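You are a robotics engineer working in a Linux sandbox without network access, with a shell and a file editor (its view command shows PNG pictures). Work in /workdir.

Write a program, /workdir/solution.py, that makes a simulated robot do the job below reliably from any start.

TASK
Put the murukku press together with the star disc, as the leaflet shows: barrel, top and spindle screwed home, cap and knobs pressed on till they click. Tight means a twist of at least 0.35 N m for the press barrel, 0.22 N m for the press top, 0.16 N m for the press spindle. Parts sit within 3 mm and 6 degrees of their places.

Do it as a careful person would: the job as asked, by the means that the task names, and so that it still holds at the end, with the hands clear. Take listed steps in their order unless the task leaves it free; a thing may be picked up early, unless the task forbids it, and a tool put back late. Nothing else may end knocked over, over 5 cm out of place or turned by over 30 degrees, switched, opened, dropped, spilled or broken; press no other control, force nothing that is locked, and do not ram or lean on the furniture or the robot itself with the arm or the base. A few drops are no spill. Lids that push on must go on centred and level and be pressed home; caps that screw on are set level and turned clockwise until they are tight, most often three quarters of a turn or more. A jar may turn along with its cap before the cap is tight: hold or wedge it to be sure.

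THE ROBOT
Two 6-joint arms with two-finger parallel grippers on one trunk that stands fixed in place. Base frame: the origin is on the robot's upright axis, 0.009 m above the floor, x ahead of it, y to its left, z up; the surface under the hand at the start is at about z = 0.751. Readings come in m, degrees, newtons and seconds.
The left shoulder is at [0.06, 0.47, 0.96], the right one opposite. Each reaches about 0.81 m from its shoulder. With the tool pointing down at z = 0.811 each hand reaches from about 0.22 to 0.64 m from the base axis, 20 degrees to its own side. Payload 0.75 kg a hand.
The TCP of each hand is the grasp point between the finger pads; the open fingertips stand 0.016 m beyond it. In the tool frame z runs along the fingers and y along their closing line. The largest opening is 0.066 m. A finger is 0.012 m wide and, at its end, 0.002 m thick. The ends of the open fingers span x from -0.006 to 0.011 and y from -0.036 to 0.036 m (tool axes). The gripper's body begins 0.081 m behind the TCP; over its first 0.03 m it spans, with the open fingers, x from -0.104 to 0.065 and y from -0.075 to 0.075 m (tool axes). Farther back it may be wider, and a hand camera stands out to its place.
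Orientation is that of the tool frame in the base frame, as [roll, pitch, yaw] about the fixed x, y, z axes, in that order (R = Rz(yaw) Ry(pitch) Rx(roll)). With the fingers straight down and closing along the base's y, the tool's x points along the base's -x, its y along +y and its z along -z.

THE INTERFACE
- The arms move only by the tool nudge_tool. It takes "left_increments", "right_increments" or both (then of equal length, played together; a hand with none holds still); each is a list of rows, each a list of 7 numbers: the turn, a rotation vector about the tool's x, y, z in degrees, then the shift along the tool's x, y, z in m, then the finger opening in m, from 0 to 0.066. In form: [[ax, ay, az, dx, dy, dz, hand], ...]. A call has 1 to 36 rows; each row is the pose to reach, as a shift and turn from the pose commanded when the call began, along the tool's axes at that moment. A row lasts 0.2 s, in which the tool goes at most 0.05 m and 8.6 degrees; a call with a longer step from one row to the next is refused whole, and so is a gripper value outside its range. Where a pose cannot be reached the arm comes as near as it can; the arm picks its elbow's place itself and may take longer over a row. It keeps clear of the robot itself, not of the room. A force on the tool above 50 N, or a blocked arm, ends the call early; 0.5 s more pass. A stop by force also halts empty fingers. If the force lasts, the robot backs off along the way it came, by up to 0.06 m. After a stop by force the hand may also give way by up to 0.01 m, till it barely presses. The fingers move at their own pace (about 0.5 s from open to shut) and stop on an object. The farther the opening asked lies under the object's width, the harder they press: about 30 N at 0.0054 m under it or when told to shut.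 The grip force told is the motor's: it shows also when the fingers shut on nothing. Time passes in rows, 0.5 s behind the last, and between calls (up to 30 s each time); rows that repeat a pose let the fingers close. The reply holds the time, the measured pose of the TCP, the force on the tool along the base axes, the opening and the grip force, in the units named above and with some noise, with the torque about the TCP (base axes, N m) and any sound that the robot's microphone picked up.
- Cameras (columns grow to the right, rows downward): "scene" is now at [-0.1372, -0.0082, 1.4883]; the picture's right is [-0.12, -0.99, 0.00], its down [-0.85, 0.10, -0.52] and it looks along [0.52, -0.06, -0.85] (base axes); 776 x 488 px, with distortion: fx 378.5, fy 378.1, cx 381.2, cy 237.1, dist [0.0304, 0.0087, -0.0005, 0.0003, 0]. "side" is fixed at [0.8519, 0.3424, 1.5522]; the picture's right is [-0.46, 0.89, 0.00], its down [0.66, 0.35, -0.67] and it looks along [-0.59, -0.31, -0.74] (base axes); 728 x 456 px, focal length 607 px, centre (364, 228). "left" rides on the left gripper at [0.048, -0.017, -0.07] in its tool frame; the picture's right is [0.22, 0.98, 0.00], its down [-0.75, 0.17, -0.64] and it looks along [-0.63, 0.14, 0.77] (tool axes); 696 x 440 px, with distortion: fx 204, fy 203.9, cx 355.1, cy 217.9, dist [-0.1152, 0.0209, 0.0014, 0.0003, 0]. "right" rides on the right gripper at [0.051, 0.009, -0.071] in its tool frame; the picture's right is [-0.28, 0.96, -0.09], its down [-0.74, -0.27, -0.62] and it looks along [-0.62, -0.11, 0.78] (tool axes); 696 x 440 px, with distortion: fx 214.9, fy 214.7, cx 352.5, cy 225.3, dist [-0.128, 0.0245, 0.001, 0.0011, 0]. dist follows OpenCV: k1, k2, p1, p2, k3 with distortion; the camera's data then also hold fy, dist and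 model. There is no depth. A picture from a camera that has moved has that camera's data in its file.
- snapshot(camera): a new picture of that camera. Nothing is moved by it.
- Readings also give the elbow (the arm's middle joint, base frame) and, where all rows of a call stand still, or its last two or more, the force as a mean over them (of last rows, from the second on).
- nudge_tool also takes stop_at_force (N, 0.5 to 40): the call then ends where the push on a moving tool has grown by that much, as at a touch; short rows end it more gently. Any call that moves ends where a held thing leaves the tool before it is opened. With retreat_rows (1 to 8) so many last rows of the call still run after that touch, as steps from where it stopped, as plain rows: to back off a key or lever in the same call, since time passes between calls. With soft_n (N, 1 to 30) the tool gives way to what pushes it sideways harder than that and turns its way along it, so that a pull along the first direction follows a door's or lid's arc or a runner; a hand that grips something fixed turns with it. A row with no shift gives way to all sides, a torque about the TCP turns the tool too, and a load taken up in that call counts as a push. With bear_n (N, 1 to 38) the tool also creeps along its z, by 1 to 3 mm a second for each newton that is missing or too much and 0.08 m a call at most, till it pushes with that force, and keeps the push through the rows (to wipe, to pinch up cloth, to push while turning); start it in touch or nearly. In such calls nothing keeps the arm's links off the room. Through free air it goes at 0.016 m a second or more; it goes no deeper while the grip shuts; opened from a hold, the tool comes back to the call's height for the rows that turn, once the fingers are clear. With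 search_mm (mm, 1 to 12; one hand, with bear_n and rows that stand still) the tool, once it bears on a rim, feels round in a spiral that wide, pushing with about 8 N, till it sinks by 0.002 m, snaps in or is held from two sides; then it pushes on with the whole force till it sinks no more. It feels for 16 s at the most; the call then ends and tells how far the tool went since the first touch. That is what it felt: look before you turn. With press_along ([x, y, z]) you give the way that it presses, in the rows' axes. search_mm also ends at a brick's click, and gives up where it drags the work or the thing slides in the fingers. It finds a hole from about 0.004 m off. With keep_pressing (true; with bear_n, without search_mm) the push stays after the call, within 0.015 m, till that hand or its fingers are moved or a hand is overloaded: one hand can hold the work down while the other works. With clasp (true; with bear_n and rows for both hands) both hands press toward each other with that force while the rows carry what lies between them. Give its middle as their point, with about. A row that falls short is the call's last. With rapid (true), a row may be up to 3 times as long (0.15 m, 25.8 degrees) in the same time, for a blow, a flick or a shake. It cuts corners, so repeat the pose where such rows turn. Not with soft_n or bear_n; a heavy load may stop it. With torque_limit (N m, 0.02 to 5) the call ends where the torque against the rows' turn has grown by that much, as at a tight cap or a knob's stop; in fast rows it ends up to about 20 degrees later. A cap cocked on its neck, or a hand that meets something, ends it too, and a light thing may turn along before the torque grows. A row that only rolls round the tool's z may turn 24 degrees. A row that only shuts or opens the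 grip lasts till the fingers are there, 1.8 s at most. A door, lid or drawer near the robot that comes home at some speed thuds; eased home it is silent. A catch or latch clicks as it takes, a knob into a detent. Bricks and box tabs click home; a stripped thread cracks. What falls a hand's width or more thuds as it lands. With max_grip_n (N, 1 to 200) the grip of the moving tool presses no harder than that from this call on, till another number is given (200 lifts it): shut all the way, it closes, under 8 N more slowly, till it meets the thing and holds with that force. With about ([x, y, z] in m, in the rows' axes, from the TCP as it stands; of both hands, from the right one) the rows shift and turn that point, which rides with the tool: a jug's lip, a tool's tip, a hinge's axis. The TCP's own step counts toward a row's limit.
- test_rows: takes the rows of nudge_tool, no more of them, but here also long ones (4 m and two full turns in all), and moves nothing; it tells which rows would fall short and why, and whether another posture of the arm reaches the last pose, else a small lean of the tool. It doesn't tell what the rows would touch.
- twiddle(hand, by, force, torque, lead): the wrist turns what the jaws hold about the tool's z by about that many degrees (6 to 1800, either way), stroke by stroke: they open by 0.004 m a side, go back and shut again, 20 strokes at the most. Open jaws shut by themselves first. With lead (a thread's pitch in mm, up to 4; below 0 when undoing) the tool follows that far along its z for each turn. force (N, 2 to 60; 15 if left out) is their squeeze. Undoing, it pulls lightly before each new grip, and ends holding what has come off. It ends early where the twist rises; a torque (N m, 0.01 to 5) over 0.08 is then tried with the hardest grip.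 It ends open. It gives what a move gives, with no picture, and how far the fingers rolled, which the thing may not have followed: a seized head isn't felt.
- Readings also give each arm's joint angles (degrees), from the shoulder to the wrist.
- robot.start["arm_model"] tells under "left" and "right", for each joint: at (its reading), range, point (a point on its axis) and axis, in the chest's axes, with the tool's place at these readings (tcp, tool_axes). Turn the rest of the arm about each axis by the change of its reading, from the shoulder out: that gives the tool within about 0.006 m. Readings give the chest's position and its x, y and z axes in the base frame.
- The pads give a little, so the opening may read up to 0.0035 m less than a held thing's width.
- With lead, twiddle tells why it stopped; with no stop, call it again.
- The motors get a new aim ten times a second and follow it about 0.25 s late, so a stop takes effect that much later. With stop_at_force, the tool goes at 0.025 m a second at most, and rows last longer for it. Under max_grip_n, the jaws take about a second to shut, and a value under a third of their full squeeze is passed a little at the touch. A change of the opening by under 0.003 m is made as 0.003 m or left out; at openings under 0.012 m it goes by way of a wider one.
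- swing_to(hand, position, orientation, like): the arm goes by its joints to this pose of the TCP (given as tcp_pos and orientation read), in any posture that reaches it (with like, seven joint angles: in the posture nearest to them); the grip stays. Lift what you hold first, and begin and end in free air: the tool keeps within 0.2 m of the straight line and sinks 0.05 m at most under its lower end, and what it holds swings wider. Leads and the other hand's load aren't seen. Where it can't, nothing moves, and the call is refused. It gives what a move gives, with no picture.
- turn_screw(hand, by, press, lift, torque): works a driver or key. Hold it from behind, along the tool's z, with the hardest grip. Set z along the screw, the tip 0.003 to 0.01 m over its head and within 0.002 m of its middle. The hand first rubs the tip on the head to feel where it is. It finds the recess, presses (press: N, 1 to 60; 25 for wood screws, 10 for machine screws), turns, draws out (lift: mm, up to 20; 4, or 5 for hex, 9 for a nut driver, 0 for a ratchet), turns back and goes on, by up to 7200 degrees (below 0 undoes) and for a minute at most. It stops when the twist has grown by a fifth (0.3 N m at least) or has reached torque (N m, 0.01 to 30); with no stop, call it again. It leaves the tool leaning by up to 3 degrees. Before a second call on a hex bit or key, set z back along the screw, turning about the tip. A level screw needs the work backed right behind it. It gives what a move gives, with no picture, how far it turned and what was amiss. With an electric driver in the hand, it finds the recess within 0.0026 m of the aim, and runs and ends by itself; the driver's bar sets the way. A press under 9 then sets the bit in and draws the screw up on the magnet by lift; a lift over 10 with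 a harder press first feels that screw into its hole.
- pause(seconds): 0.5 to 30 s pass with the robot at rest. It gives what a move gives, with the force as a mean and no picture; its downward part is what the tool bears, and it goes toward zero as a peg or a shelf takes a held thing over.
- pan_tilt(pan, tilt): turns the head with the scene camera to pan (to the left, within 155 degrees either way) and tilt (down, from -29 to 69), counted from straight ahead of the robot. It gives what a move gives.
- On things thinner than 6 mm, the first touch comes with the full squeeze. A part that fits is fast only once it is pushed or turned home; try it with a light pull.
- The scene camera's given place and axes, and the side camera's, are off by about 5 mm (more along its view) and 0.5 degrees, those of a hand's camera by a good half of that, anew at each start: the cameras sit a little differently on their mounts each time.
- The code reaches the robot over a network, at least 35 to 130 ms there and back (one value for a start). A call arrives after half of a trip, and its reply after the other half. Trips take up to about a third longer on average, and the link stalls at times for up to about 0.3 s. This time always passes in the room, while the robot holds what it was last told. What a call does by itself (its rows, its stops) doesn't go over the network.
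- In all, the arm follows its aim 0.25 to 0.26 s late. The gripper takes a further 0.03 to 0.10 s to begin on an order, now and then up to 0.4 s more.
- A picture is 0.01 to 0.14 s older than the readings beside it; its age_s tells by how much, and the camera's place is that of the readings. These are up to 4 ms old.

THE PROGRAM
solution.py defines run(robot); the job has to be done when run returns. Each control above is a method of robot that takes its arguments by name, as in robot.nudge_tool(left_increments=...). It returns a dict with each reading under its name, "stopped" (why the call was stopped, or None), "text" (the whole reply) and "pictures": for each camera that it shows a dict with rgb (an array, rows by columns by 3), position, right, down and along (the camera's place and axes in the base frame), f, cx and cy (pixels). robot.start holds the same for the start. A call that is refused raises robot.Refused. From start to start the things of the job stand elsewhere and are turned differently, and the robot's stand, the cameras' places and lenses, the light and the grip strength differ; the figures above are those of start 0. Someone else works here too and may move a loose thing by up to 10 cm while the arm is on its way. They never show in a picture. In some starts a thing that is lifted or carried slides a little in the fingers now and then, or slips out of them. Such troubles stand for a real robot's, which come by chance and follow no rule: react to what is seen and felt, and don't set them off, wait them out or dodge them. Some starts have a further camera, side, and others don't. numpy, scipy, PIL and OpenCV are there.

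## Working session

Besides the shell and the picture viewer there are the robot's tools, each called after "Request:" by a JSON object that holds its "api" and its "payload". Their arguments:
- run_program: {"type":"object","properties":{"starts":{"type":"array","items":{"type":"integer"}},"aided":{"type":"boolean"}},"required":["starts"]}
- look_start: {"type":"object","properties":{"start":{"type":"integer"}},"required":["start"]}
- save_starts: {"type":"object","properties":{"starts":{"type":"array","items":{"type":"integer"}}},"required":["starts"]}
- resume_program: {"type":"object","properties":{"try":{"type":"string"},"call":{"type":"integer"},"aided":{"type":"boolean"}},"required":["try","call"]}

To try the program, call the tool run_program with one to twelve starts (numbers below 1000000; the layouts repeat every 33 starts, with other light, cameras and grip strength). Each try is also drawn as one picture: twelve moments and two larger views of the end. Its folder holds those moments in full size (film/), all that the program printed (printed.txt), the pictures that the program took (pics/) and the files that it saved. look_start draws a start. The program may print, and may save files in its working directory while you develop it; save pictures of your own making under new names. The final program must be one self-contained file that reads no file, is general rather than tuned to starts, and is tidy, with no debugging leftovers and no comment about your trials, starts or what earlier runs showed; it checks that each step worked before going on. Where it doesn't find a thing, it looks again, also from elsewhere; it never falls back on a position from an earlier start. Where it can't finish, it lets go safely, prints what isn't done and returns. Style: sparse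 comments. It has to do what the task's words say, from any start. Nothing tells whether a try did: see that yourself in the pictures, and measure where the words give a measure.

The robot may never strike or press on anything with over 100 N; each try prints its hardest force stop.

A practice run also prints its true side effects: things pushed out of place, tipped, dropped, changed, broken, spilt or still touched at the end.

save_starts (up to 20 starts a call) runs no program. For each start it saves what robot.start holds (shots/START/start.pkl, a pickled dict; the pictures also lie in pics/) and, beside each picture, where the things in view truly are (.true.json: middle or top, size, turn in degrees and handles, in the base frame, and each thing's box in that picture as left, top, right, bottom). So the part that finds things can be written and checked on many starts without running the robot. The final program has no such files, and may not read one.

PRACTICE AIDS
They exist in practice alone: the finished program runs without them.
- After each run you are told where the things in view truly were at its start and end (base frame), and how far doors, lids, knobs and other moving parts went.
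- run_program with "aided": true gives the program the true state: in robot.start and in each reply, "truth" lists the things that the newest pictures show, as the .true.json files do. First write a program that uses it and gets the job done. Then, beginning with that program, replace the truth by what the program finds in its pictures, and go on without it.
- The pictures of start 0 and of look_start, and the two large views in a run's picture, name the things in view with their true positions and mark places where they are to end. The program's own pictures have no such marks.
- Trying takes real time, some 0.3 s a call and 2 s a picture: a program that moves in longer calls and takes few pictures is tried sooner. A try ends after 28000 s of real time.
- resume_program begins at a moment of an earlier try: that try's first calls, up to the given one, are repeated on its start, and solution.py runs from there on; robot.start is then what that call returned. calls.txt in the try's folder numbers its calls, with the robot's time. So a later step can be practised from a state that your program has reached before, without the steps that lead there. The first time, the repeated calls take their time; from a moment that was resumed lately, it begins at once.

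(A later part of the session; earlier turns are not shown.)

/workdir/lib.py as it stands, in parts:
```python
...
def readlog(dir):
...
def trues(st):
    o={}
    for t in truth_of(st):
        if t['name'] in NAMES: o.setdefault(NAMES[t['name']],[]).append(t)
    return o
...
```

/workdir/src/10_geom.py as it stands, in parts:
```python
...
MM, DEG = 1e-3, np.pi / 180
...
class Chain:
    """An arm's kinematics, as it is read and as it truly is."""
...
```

```bash
cd /workdir && cut -c1-170 runs/023_start2/out.txt | grep -v '^     (\|stroke\|grip\|^\[' | tail -48; cut -c1-170 runs/024_start2/out.txt | grep -v 'miss\|inhand\|refit' | head -60
```

```text
arc 25 -130 25 32
1 [ 0.1  -0.05 -0.15 -0.16 -0.2  -1.21] [ 12.4  -20.5    0.     0.27   0.17   0.32]
2 [ 0.09 -0.08 -0.08 -0.08 -0.23 -3.52] [ 12.3  -19.8    0.2    0.31   0.22   0.38]
3 [ 0.2  -0.31 -0.04  0.2  -0.1  -5.47] [ 12.8  -18.7    0.     0.07   0.06   0.37]
4 [ 0.6  -0.47  0.24  0.29 -0.44 -7.99] [ 13.7  -19.4   -0.5    0.04   0.16   0.37]
5 [  0.71  -0.59   0.31   0.34  -0.41 -10.47] [ 13.4  -17.    -0.4    0.24   0.02   0.29]
up [ 1.11  2.1  12.79 -0.95 -1.15  0.91]
hold (23 26 4) [ 0.02  0.24 -0.14  0.12  0.07  0.04]
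1 [ 0.04 -0.09 -0.1   0.21 -0.19 -2.22] [ 5.6  -7.3  -0.7   0.01 -0.16  0.08]
2 [ 0.09 -0.05 -0.12  0.18 -0.01 -3.98] [  7.3  -11.     0.3    0.16   0.16   0.31]
3 [ 0.13 -0.02 -0.11  0.11 -0.22 -6.35] [  9.9  -11.1    0.4    0.19   0.32   0.34]
4 [ 0.08  0.07 -0.13  0.37 -0.4  -8.6 ] [ 5.9  -5.1  -3.5  -0.47 -0.07  0.34]
up [ 0.59  0.91 -0.79  0.18  0.13 -0.13]
hold (8 57.6 5) [-0.44 -0.13 -1.64  0.32  0.27 -0.03]
1 [-0.07  0.03 -0.    0.05  0.09 -1.29] [  7.9  -10.1    0.     0.21  -0.09   0.39]
2 [-0.12  0.06 -0.01 -0.   -0.   -3.69] [  9.6  -13.4    1.1    0.24   0.31   0.44]
3 [-0.09  0.1  -0.02  0.06  0.04 -5.41] [ 5.5  -5.8  -2.3  -0.31  0.28  0.37]
4 [ 0.25 -0.7   0.4   0.12 -0.33 -7.89] [ 11.9  -13.4    0.2   -0.12   0.61   0.39]
up [ 0.19  0.64 -0.28  0.13  0.17  0.13]
MARK spindle3 65
handle cost 1.5 right lean 30
 refit [ 0.14 -0.14  0.02] (0.569 298)
 at True [-0.22  0.4  -0.  ]
 inhand 77 [ 0.44 -0.02 -0.21] [ 0.76  0.14 -0.13] (0.453 250) (0.524 250)
 miss [ 0.56 -0.35 -1.34 -0.17  0.07 -0.08]
 miss [-0.35 -0.59 -3.51 -0.61  0.14 -0.01]
 miss [ 0.12 -0.66 -3.66 -0.53  0.13  0.19]
 inhand 85 [-0.08 -0.24  0.33] [-1.04 -0.09  0.45] (0.47 250) (0.484 251)
 under 85 [ 0.31 -0.83  0.65] (0.178 199)
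 sink -2 None [-0.8   0.39 -1.35] [10.9  13.6   1.2  -0.2   0.23  0.1 ]
 sink 1 None [-0.43  0.45 -4.64] [12.5  13.4   1.1  -0.17  0.23  0.01]
 sink 4 None [-0.14 -0.53 -7.42] [ 6.3   8.8  -0.9  -0.12 -0.01  0.02]
 sink 7 None [ 0.15 -0.47 -8.82] [10.5  13.6   2.   -0.26  0.12  0.03]
 sink 10 None [-0.07 -0.21 -9.11] [ 9.2  12.7   2.8  -0.28  0.15  0.04]
 sink 13 None [ 0.87  0.66 -9.65] [ 2.6   2.8  11.3  -0.33  0.19  0.04]
 turn 1 [-0.23 -0.23 -1.01] [ 8.4  10.1   3.8  -0.24  0.25  0.02]
 turn 2 [ 1.02  1.27 -0.29] [-4.8  -5.7   2.6  -0.24  0.25 -0.02]
 turn 3 [ 1.6   1.28 -0.27] [-2.1  -3.4   4.9  -0.03  0.1   0.03]
 turn 4 [ 0.8  -0.02 -0.75] [ -9.   -14.7   -0.6    0.14  -0.04   0.06]
 turn 5 [ 1.09  0.07 -0.77] [ -9.6  -15.1   -0.1    0.2   -0.04   0.06]
 turn 6 [ 0.83 -0.22 -0.76] [ -7.8  -13.9   -1.5    0.17  -0.09   0.06]
 turn 7 [ 0.09  0.   -1.67] [ -7.3  -14.    -2.3    0.21  -0.07   0.09]
 turn 8 [-0.07 -0.23 -1.86] [ -8.8  -15.7   -1.4    0.17  -0.03   0.1 ]
 turn 9 [ 0.02 -0.29 -1.49] [ -9.2  -15.8   -2.7    0.15  -0.01   0.08]
 left 105
   true cross handle (0.421 0.025 0.984) yaw 21 tilt 1
   true press stand (0.42 0.025 0.804) yaw -98 tilt 0
MARK handle 106
     (handle 421 25 984 yaw 21 tilt 1)
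3 [ 0.26  0.05 -0.08  0.27 -0.19  0.04] [-0.8  -0.4   2.2   0.22 -0.05  0.12]
     (handle 421 25 984 yaw 21 tilt 1)
6 [ 1.03  1.07  0.03  0.61 -0.89  0.33] [ 2.8   6.   14.8  -0.26  0.24  0.01]
     (handle 422 26 984 yaw 21 tilt 1)
 push 5 None [-0.51 -0.89 -0.4   0.06  0.62 -0.3 ] [ 6.5   8.7  18.8  -0.29 -0.06  0.02]
     (handle 421 25 984 yaw 21 tilt 2) (stand 420 25 804 yaw -98 tilt 0)
 push 10 None [-1.15 -1.52 -2.23  0.33  1.33 -0.48] [10.1  12.6  23.1  -0.27 -0.2   0.02]
     (handle 421 25 984 yaw 20 tilt 1) (stand 420 25 804 yaw -98 tilt 0)
 push 15 None [-3.95 -3.38 -8.24  0.19  3.39 -1.11] [ 4.    0.5  20.7   0.21 -0.44  0.09]
     (handle 418 23 984 yaw 12 tilt 12) (stand 420 25 804 yaw -98 tilt 0)
 push 20 None [ -7.35  -5.64 -14.55   0.08   5.26  -1.56] [ 4.8   1.7  26.5   0.14 -0.55  0.04]
     (handle 418 24 985 yaw 23 tilt 10) (stand 420 25 804 yaw -98 tilt 0)
(0.492 295)
MARK handle2 13
cap cost 1.78 right lean 30
 at True [-0.06  0.88 -0.45]
 grip 0.0163 0.0172 33.1
 under 39 [-0.06 -0.02 -0.14] (0.468 296)
 sink -2 None [-0.05 -0.    0.96] [10.6  14.3   4.1  -0.25  0.11  0.  ]
     (cap 419 23 991 yaw -135 tilt 2) (stand 420 25 804 yaw -98 tilt 0)
 sink 1 None [ 0.23 -0.13 -1.83] [12.3  14.3   3.4  -0.26  0.11  0.03]
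     (cap 419 23 988 yaw -135 tilt 2) (stand 420 25 804 yaw -98 tilt 0)
 sink 4 None [ 0.36  0.08 -1.9 ] [10.4  13.8   3.7  -0.26  0.09  0.02]
     (cap 420 23 988 yaw -135 tilt 1) (stand 420 25 804 yaw -98 tilt 0)
 sink 7 None [ 1.37  0.84 -2.54] [ 2.2   3.9   6.   -0.15  0.05 -0.01]
     (cap 420 24 988 yaw -135 tilt 1) (stand 420 25 804 yaw -98 tilt 0)
 sink 10 None [ 0.92  1.51 -7.41] [ 2.5   1.    4.9  -0.15  0.02  0.01]
     (cap 420 25 983 yaw -135 tilt 1) (stand 420 25 804 yaw -98 tilt 0)
 push 5 None [-0.09 -0.08 -0.25 -0.22 -0.23  0.07] [ 1.2   0.1   8.1   0.4  -0.34 -0.1 ]
     (cap 420 25 982 yaw -135 tilt 1) (stand 420 25 804 yaw -98 tilt 0)
   !! 47 (heard: snap)
 push 10 None [ 0.12 -0.25 -1.33 -0.44 -0.34  0.18] [11.3  14.3  19.9   0.14 -0.08 -0.02]
     (cap 420 25 982 yaw -135 tilt 0) (stand 420 25 804 yaw -98 tilt 0)
 push 15 None [ 0.07 -1.72 -1.84 -1.02 -0.73  0.23] [ 9.4  11.4  23.    0.48 -0.39 -0.04]
     (cap 420 24 982 yaw -135 tilt 1) (stand 420 25 804 yaw -98 tilt 0)
 push 20 None [-0.24 -2.14 -2.94 -1.15 -0.65  0.28] [18.8  24.1  35.4   0.13 -0.11 -0.02]
     (cap 420 24 982 yaw -135 tilt 1) (stand 420 25 804 yaw -98 tilt 0)
 push 25 None [-0.41 -2.62 -2.98 -1.44 -0.8   0.22] [13.2  18.6  38.3   0.64 -0.44 -0.06]
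     (cap 420 23 982 yaw -135 tilt 1) (stand 420 25 804 yaw -98 tilt 0)
   !! 51 (heard: pop)
 push 30 stopped in row 3 (right hand): the force on the tool passed its limit at 56 N (the readings are from after the stop); the commanded pose is now the measured one 
     (cap 420 23 983 yaw -135 tilt 2) (stand 420 25 804 yaw -98 tilt 0)
 left 55
   true spindle cap (0.42 0.025 0.983) yaw -135 tilt 0
   true press stand (0.42 0.025 0.804) yaw -98 tilt 0
MARK cap 57
knob cost 1.55 left lean 50
 at True [-0.15 -0.47 -0.25]
 grip 0.0209 0.0223 33.3
 under 79 [-0.21 -0.    0.14] (0.441 292)
 sink -2 None [ 0.38 -0.58  1.41] [ 0.4  -0.5   3.2   0.03  0.    0.04]
     (knob 374 -1 1005 yaw 154 tilt 4) (knob 563 -173 785 yaw -33 tilt 90) (stand 420 25 804 yaw -98 tilt 0)
 sink 1 None [-0.07 -0.71 -1.12] [ 0.7  -2.4   4.3   0.11  0.06  0.24]
     (knob 374 -1 1002 yaw 154 tilt 3) (knob 563 -173 785 yaw -33 tilt 90) (stand 420 25 804 yaw -98 tilt 0)
 sink 4 None [ 0.49 -0.23 -3.65] [ 0.1  -3.2   4.3   0.14  0.02  0.22]
     (knob 374 -1 999 yaw 153 tilt 3) (knob 563 -173 785 yaw -33 tilt 90) (stand 420 25 804 yaw -98 tilt 0)
 sink 7 None [ 0.38 -0.48 -6.2 ] [ 1.5  -2.    3.4   0.09  0.09  0.12]
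     (knob 374 -1 997 yaw 154 tilt 3) (knob 563 -173 785 yaw -33 tilt 90) (stand 420 25 804 yaw -98 tilt 0)
 sink 10 None [ 0.36  0.14 -9.44] [ 0.9  -2.4   3.3   0.15  0.03  0.25]
```

```bash
cd /workdir && cat > tmp/t1.py <<'E'
from lib import *
A={}
for s in range(20):
    for k,v in trues(s).items(): A.setdefault(k,[]).extend(int(t['tilt']) for t in v)
for k in 'barrel piston top spindle handle cap knob'.split(): print(k,*A[k])
E
./py tmp/t1.py
```

```text
barrel 0 84 93 93 93 93 0 85 93 93 93 100 93 93 93 0 93 93 93 93
piston 0 0 0 0 0 0 0 0 0 0 0 0 0 0 0 0 0 0 0 0
top 0 0 0 0 0 0 0 0 0 0 0 0 0 0 0 0 0 0 0 0
spindle 84 74 84 84 74 84 76 95 84 84 84 94 84 84 84 74 96 84 95 95
handle 0 0 0 0 0 0 7 5 0 0 0 0 11 0 0 0 0 0 0 0
cap 0 0 0 0 0 0 0 0 0 0 0 0 0 0 0 0 0 0 0 0
knob 90 90 90 90 90 90 180 82 90 0 107 90 90 90 90 90 82 90 90 90 90 90 90 90 90 90 90 90 90 90 90 90 90 82 113 90 82 90 90 90
```

```bash
cd /workdir && grep -n -A6 "first(bench, 'handle')" dev/e8.py dev/e9.py | cut -c1-330; grep -l "handle" runs/02[0-5]*/out.txt; head -12 runs/024_start2/out.txt | cut -c1-150; grep -A40 "sink 10 None \[ 0.36" runs/024_start2/out.txt | grep -v 'miss\|inhand\|refit' | sed 's/(knob 563[^)]*)//' | cut -c1-130 | head -24; grep spindle runs/023_start2/out.txt | tail -2
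```

```text
runs/023_start2/out.txt
runs/024_start2/out.txt
     (handle 421 25 984 yaw 21 tilt 1)
3 [ 0.26  0.05 -0.08  0.27 -0.19  0.04] [-0.8  -0.4   2.2   0.22 -0.05  0.12]
     (handle 421 25 984 yaw 21 tilt 1)
6 [ 1.03  1.07  0.03  0.61 -0.89  0.33] [ 2.8   6.   14.8  -0.26  0.24  0.01]
     (handle 422 26 984 yaw 21 tilt 1)
 push 5 None [-0.51 -0.89 -0.4   0.06  0.62 -0.3 ] [ 6.5   8.7  18.8  -0.29 -0.06  0.02]
     (handle 421 25 984 yaw 21 tilt 2) (stand 420 25 804 yaw -98 tilt 0)
 push 10 None [-1.15 -1.52 -2.23  0.33  1.33 -0.48] [10.1  12.6  23.1  -0.27 -0.2   0.02]
     (handle 421 25 984 yaw 20 tilt 1) (stand 420 25 804 yaw -98 tilt 0)
 push 15 None [-3.95 -3.38 -8.24  0.19  3.39 -1.11] [ 4.    0.5  20.7   0.21 -0.44  0.09]
     (handle 418 23 984 yaw 12 tilt 12) (stand 420 25 804 yaw -98 tilt 0)
 push 20 None [ -7.35  -5.64 -14.55   0.08   5.26  -1.56] [ 4.8   1.7  26.5   0.14 -0.55  0.04]
 sink 10 None [ 0.36  0.14 -9.44] [ 0.9  -2.4   3.3   0.15  0.03  0.25]
     (knob 374 -1 993 yaw 154 tilt 3)  (stand 420 25 804 yaw -98 tilt 0)
 sink 13 None [  0.35  -0.17 -12.49] [ 0.8  -2.8   4.3   0.15  0.04  0.22]
     (knob 374 -1 990 yaw 154 tilt 3)  (stand 420 25 804 yaw -98 tilt 0)
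 sink 16 None [  0.33   0.08 -15.74] [ 1.1  -2.4   3.1   0.15  0.05  0.23]
     (knob 374 -1 987 yaw 154 tilt 4)  (stand 420 25 804 yaw -98 tilt 0)
 sink 19 None [  0.32  -0.34 -17.34] [ 0.9  -2.6   4.5   0.12  0.04  0.22]
     (knob 374 -1 986 yaw 154 tilt 4)  (stand 420 25 804 yaw -98 tilt 0)
 push 5 None [-0.74  0.9  -1.9  -0.66  0.92  0.68] [ 2.5  -0.9  14.2   0.03 -0.29 -0.05]
     (knob 373 0 984 yaw 154 tilt 4)  (stand 420 25 804 yaw -98 tilt 0)
   !! 90 (heard: snap)
 push 10 None [-5.7   1.23 -4.61 -1.4   3.2   1.06] [ 2.3  -3.8  23.4   0.32 -0.41  0.11]
     (knob 368 0 983 yaw 155 tilt 6)  (stand 419 25 805 yaw -98 tilt 2)
 push 15 None [-12.33   1.72 -14.31  -2.64   6.46   2.46] [ 3.1  -4.1  25.8  -0.06 -0.37 -0.05]
     (knob 362 1 982 yaw 155 tilt 8)  (stand 418 25 806 yaw -98 tilt 3)
 push 20 stopped in row 3 (left hand): the held thing left the tool; the commanded pose is now the measured one [-27.82  10.19 -69
     (knob 375 0 987 yaw 155 tilt 0)  (stand 420 25 804 yaw -98 tilt 0)
 left 96
   true wooden knob (0.375 0 0.987) yaw 155 tilt 0
   true wooden knob (0.563 -0.173 0.785) yaw -33 tilt 90
   true press stand (0.42 0.025 0.804) yaw -98 tilt 0
MARK knob 99
     (handle 421 26 984 yaw 24 tilt 2) (spindle 420 25 943 yaw -151 tilt 0)
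     (handle 421 25 984 yaw 18 tilt 2) (spindle 420 25 943 yaw -151 tilt 0)
```

```bash
cd /workdir && grep -h -B1 -A3 "' turn'" dev/e*.py | cut -c1-330; grep spindle runs/023_start2/out.txt | tail -12 | cut -c1-42 | tr -d '\n'; ls runs | tail -16 | tr '\n' ' '; cat dev/e10.py | cut -c1-250
```

```text
     (spindle 419 26 943 yaw -142 tilt 0)      (spindle 420 26 943 yaw -142 tilt 0) MARK spindle3 65     (handle 421 26 985 yaw 58 tilt 1) (sp     (handle 422 27 986 yaw 53 tilt 1) (sp     (handle 422 27 986 yaw 48 tilt 1) (sp     (handle 421 26 985 yaw 44 tilt 1) (sp     (handle 422 26 985 yaw 38 tilt 1) (sp     (handle 422 25 985 yaw 34 tilt 1) (sp     (handle 421 26 984 yaw 28 tilt 1) (sp     (handle 421 26 984 yaw 24 tilt 2) (sp     (handle 421 25 984 yaw 18 tilt 2) (sp023_start2 024_start2 025_start17 025_start8 026_start1 026_start11 026_start12 026_start15 026_start17 026_start3 026_start4 026_start5 026_start6 026_start7 027_start2 027_start5 def run(robot):
    robot, bot, bench = aided(robot); sp = first(bench, 'spindle'); h = first(bench, 'handle'); arm = bot.arms[1]
    t = shifted(arm.at, -.04 * Z); t = pose(pos(h.at), about(2, 10 * DEG)) @ pose(-pos(h.at)) @ t; arm.move(t); arm.grip(0); t = arm.at; tr(bot, 'handle')
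    for d in (3, 6, 9, 12):
        arm.move(shifted(t, -d * MM * Z), 1.5 * MM); say(d, step_between(t, arm.at) / U, force(arm)); tr(bot, 'handle'); extra(bot)
        if pos(arm.at)[2] - pos(t)[2] > (4 - d) * MM: break
    push(arm, 'handle', (5, 10, 15, 20)); arm.grip(.04); arm.move(shifted(arm.at, .04 * Z)); v = arm.look()
    T = {t['name']: t for t in robot.truth}; h.at = pose(np.r_[pos(h.at)[:2], T['cross handle']['foot_top_z'][0]], about(2, T['cross handle']['yaw'] * DEG)); h.at = h.fitted([v], MM, np.array([.2, .2, 1]) * DEG).at; say(h.match(v)); mark(bot, bench, 
    cap = first(bench, 'cap'); arm, g1, g2 = choose(bot, bench, cap, pose(h.point(20)), 20)
    held = put(bench, arm, pick(bench, arm, cap, g1), h, 20, g2, 10); push(arm, 'cap', (5, 10, 15, 20, 25, 30)); leave(bench, arm, held); go(bench, arm, arm.tool(arm.park)); mark(bot, bench, 'cap')
    k = first(bench, 'knob'); arm, g1, g2 = choose(bot, bench, k, pose(h.point(24, -53.1)), 45)
    held = put(bench, arm, pick(bench, arm, k, g1), h, 24, g2, 19, -53.1); push(arm, 'knob', (5, 10, 15, 20, 25, 30)); leave(bench, arm, held); go(bench, arm, arm.tool(arm.park)); mark(bot, bench, 'knob')
```

```bash
cd /workdir && cat > tmp/t1.py <<'E'
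from lib import *
import glob
for d in sorted(glob.glob('runs/0[12]*_start2')):
    try: L=readlog(d)
    except Exception: continue
    L=[l for l in L if 'left_tcp_pos' in l[3]]
    for i,l in enumerate(L):
        if l[3].get('stopped') and l[1]=='nudge_tool':
            h='left' if 'left_increments' in l[2] else 'right'; c=Chain(L[0][3],h) if 'arm_model' in L[0][3] else None
            o=[]
            for a,b in zip(L[i:],L[i+1:i+9]):
                if b[1]!='nudge_tool' or h+'_increments' not in b[2]: break
                R=Rotation.from_euler('xyz',a[3][h+'_orientation'],degrees=True).as_matrix()
                o.append('%.0f/%.0f'%((R@b[2][h+'_increments'][-1][3:6])[2]/MM,(b[3][h+'_tcp_pos'][2]-a[3][h+'_tcp_pos'][2])/MM))
            print(d[5:8],l[0],l[3]['stopped'][15:200],*o)
E
./py tmp/t1.py | tail -9
```

```text
014 17 25 (left hand): the torque grew by the amount asked; the commanded pose is now the measured one -0/0 -0/0 -0/0 -0/0 -0/0 0/0 0/0 0/0
016 69 9 (left hand): the torque grew by the amount asked; the commanded pose is now the measured one 0/0 0/-0 0/-0 0/0 0/0 -0/-0 -0/0 0/0
017 79 1 (left hand): the force on the tool passed its limit at 54 N (the readings are from after the stop); the commanded pose is now the measured one -6/0 0/0 -0/0 -6/-1 -6/-0 -5/0 -5/0 -5/0
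017 98 11 (left hand): the torque grew by the amount asked; the commanded pose is now the measured one 0/0 0/-1 0/-0 0/0 0/-0 -0/0 -0/0 -0/0
023 33 2 (left hand): the torque grew by the amount asked; the commanded pose is now the measured one 0/0 28/-0 -0/0 -0/0 -0/0 -0/0 -0/11 32/53
024 51 3 (right hand): the force on the tool passed its limit at 56 N (the readings are from after the stop); the commanded pose is now the measured one 0/0 49/48
024 92 3 (left hand): the held thing left the tool; the commanded pose is now the measured one -0/-0 67/51
```

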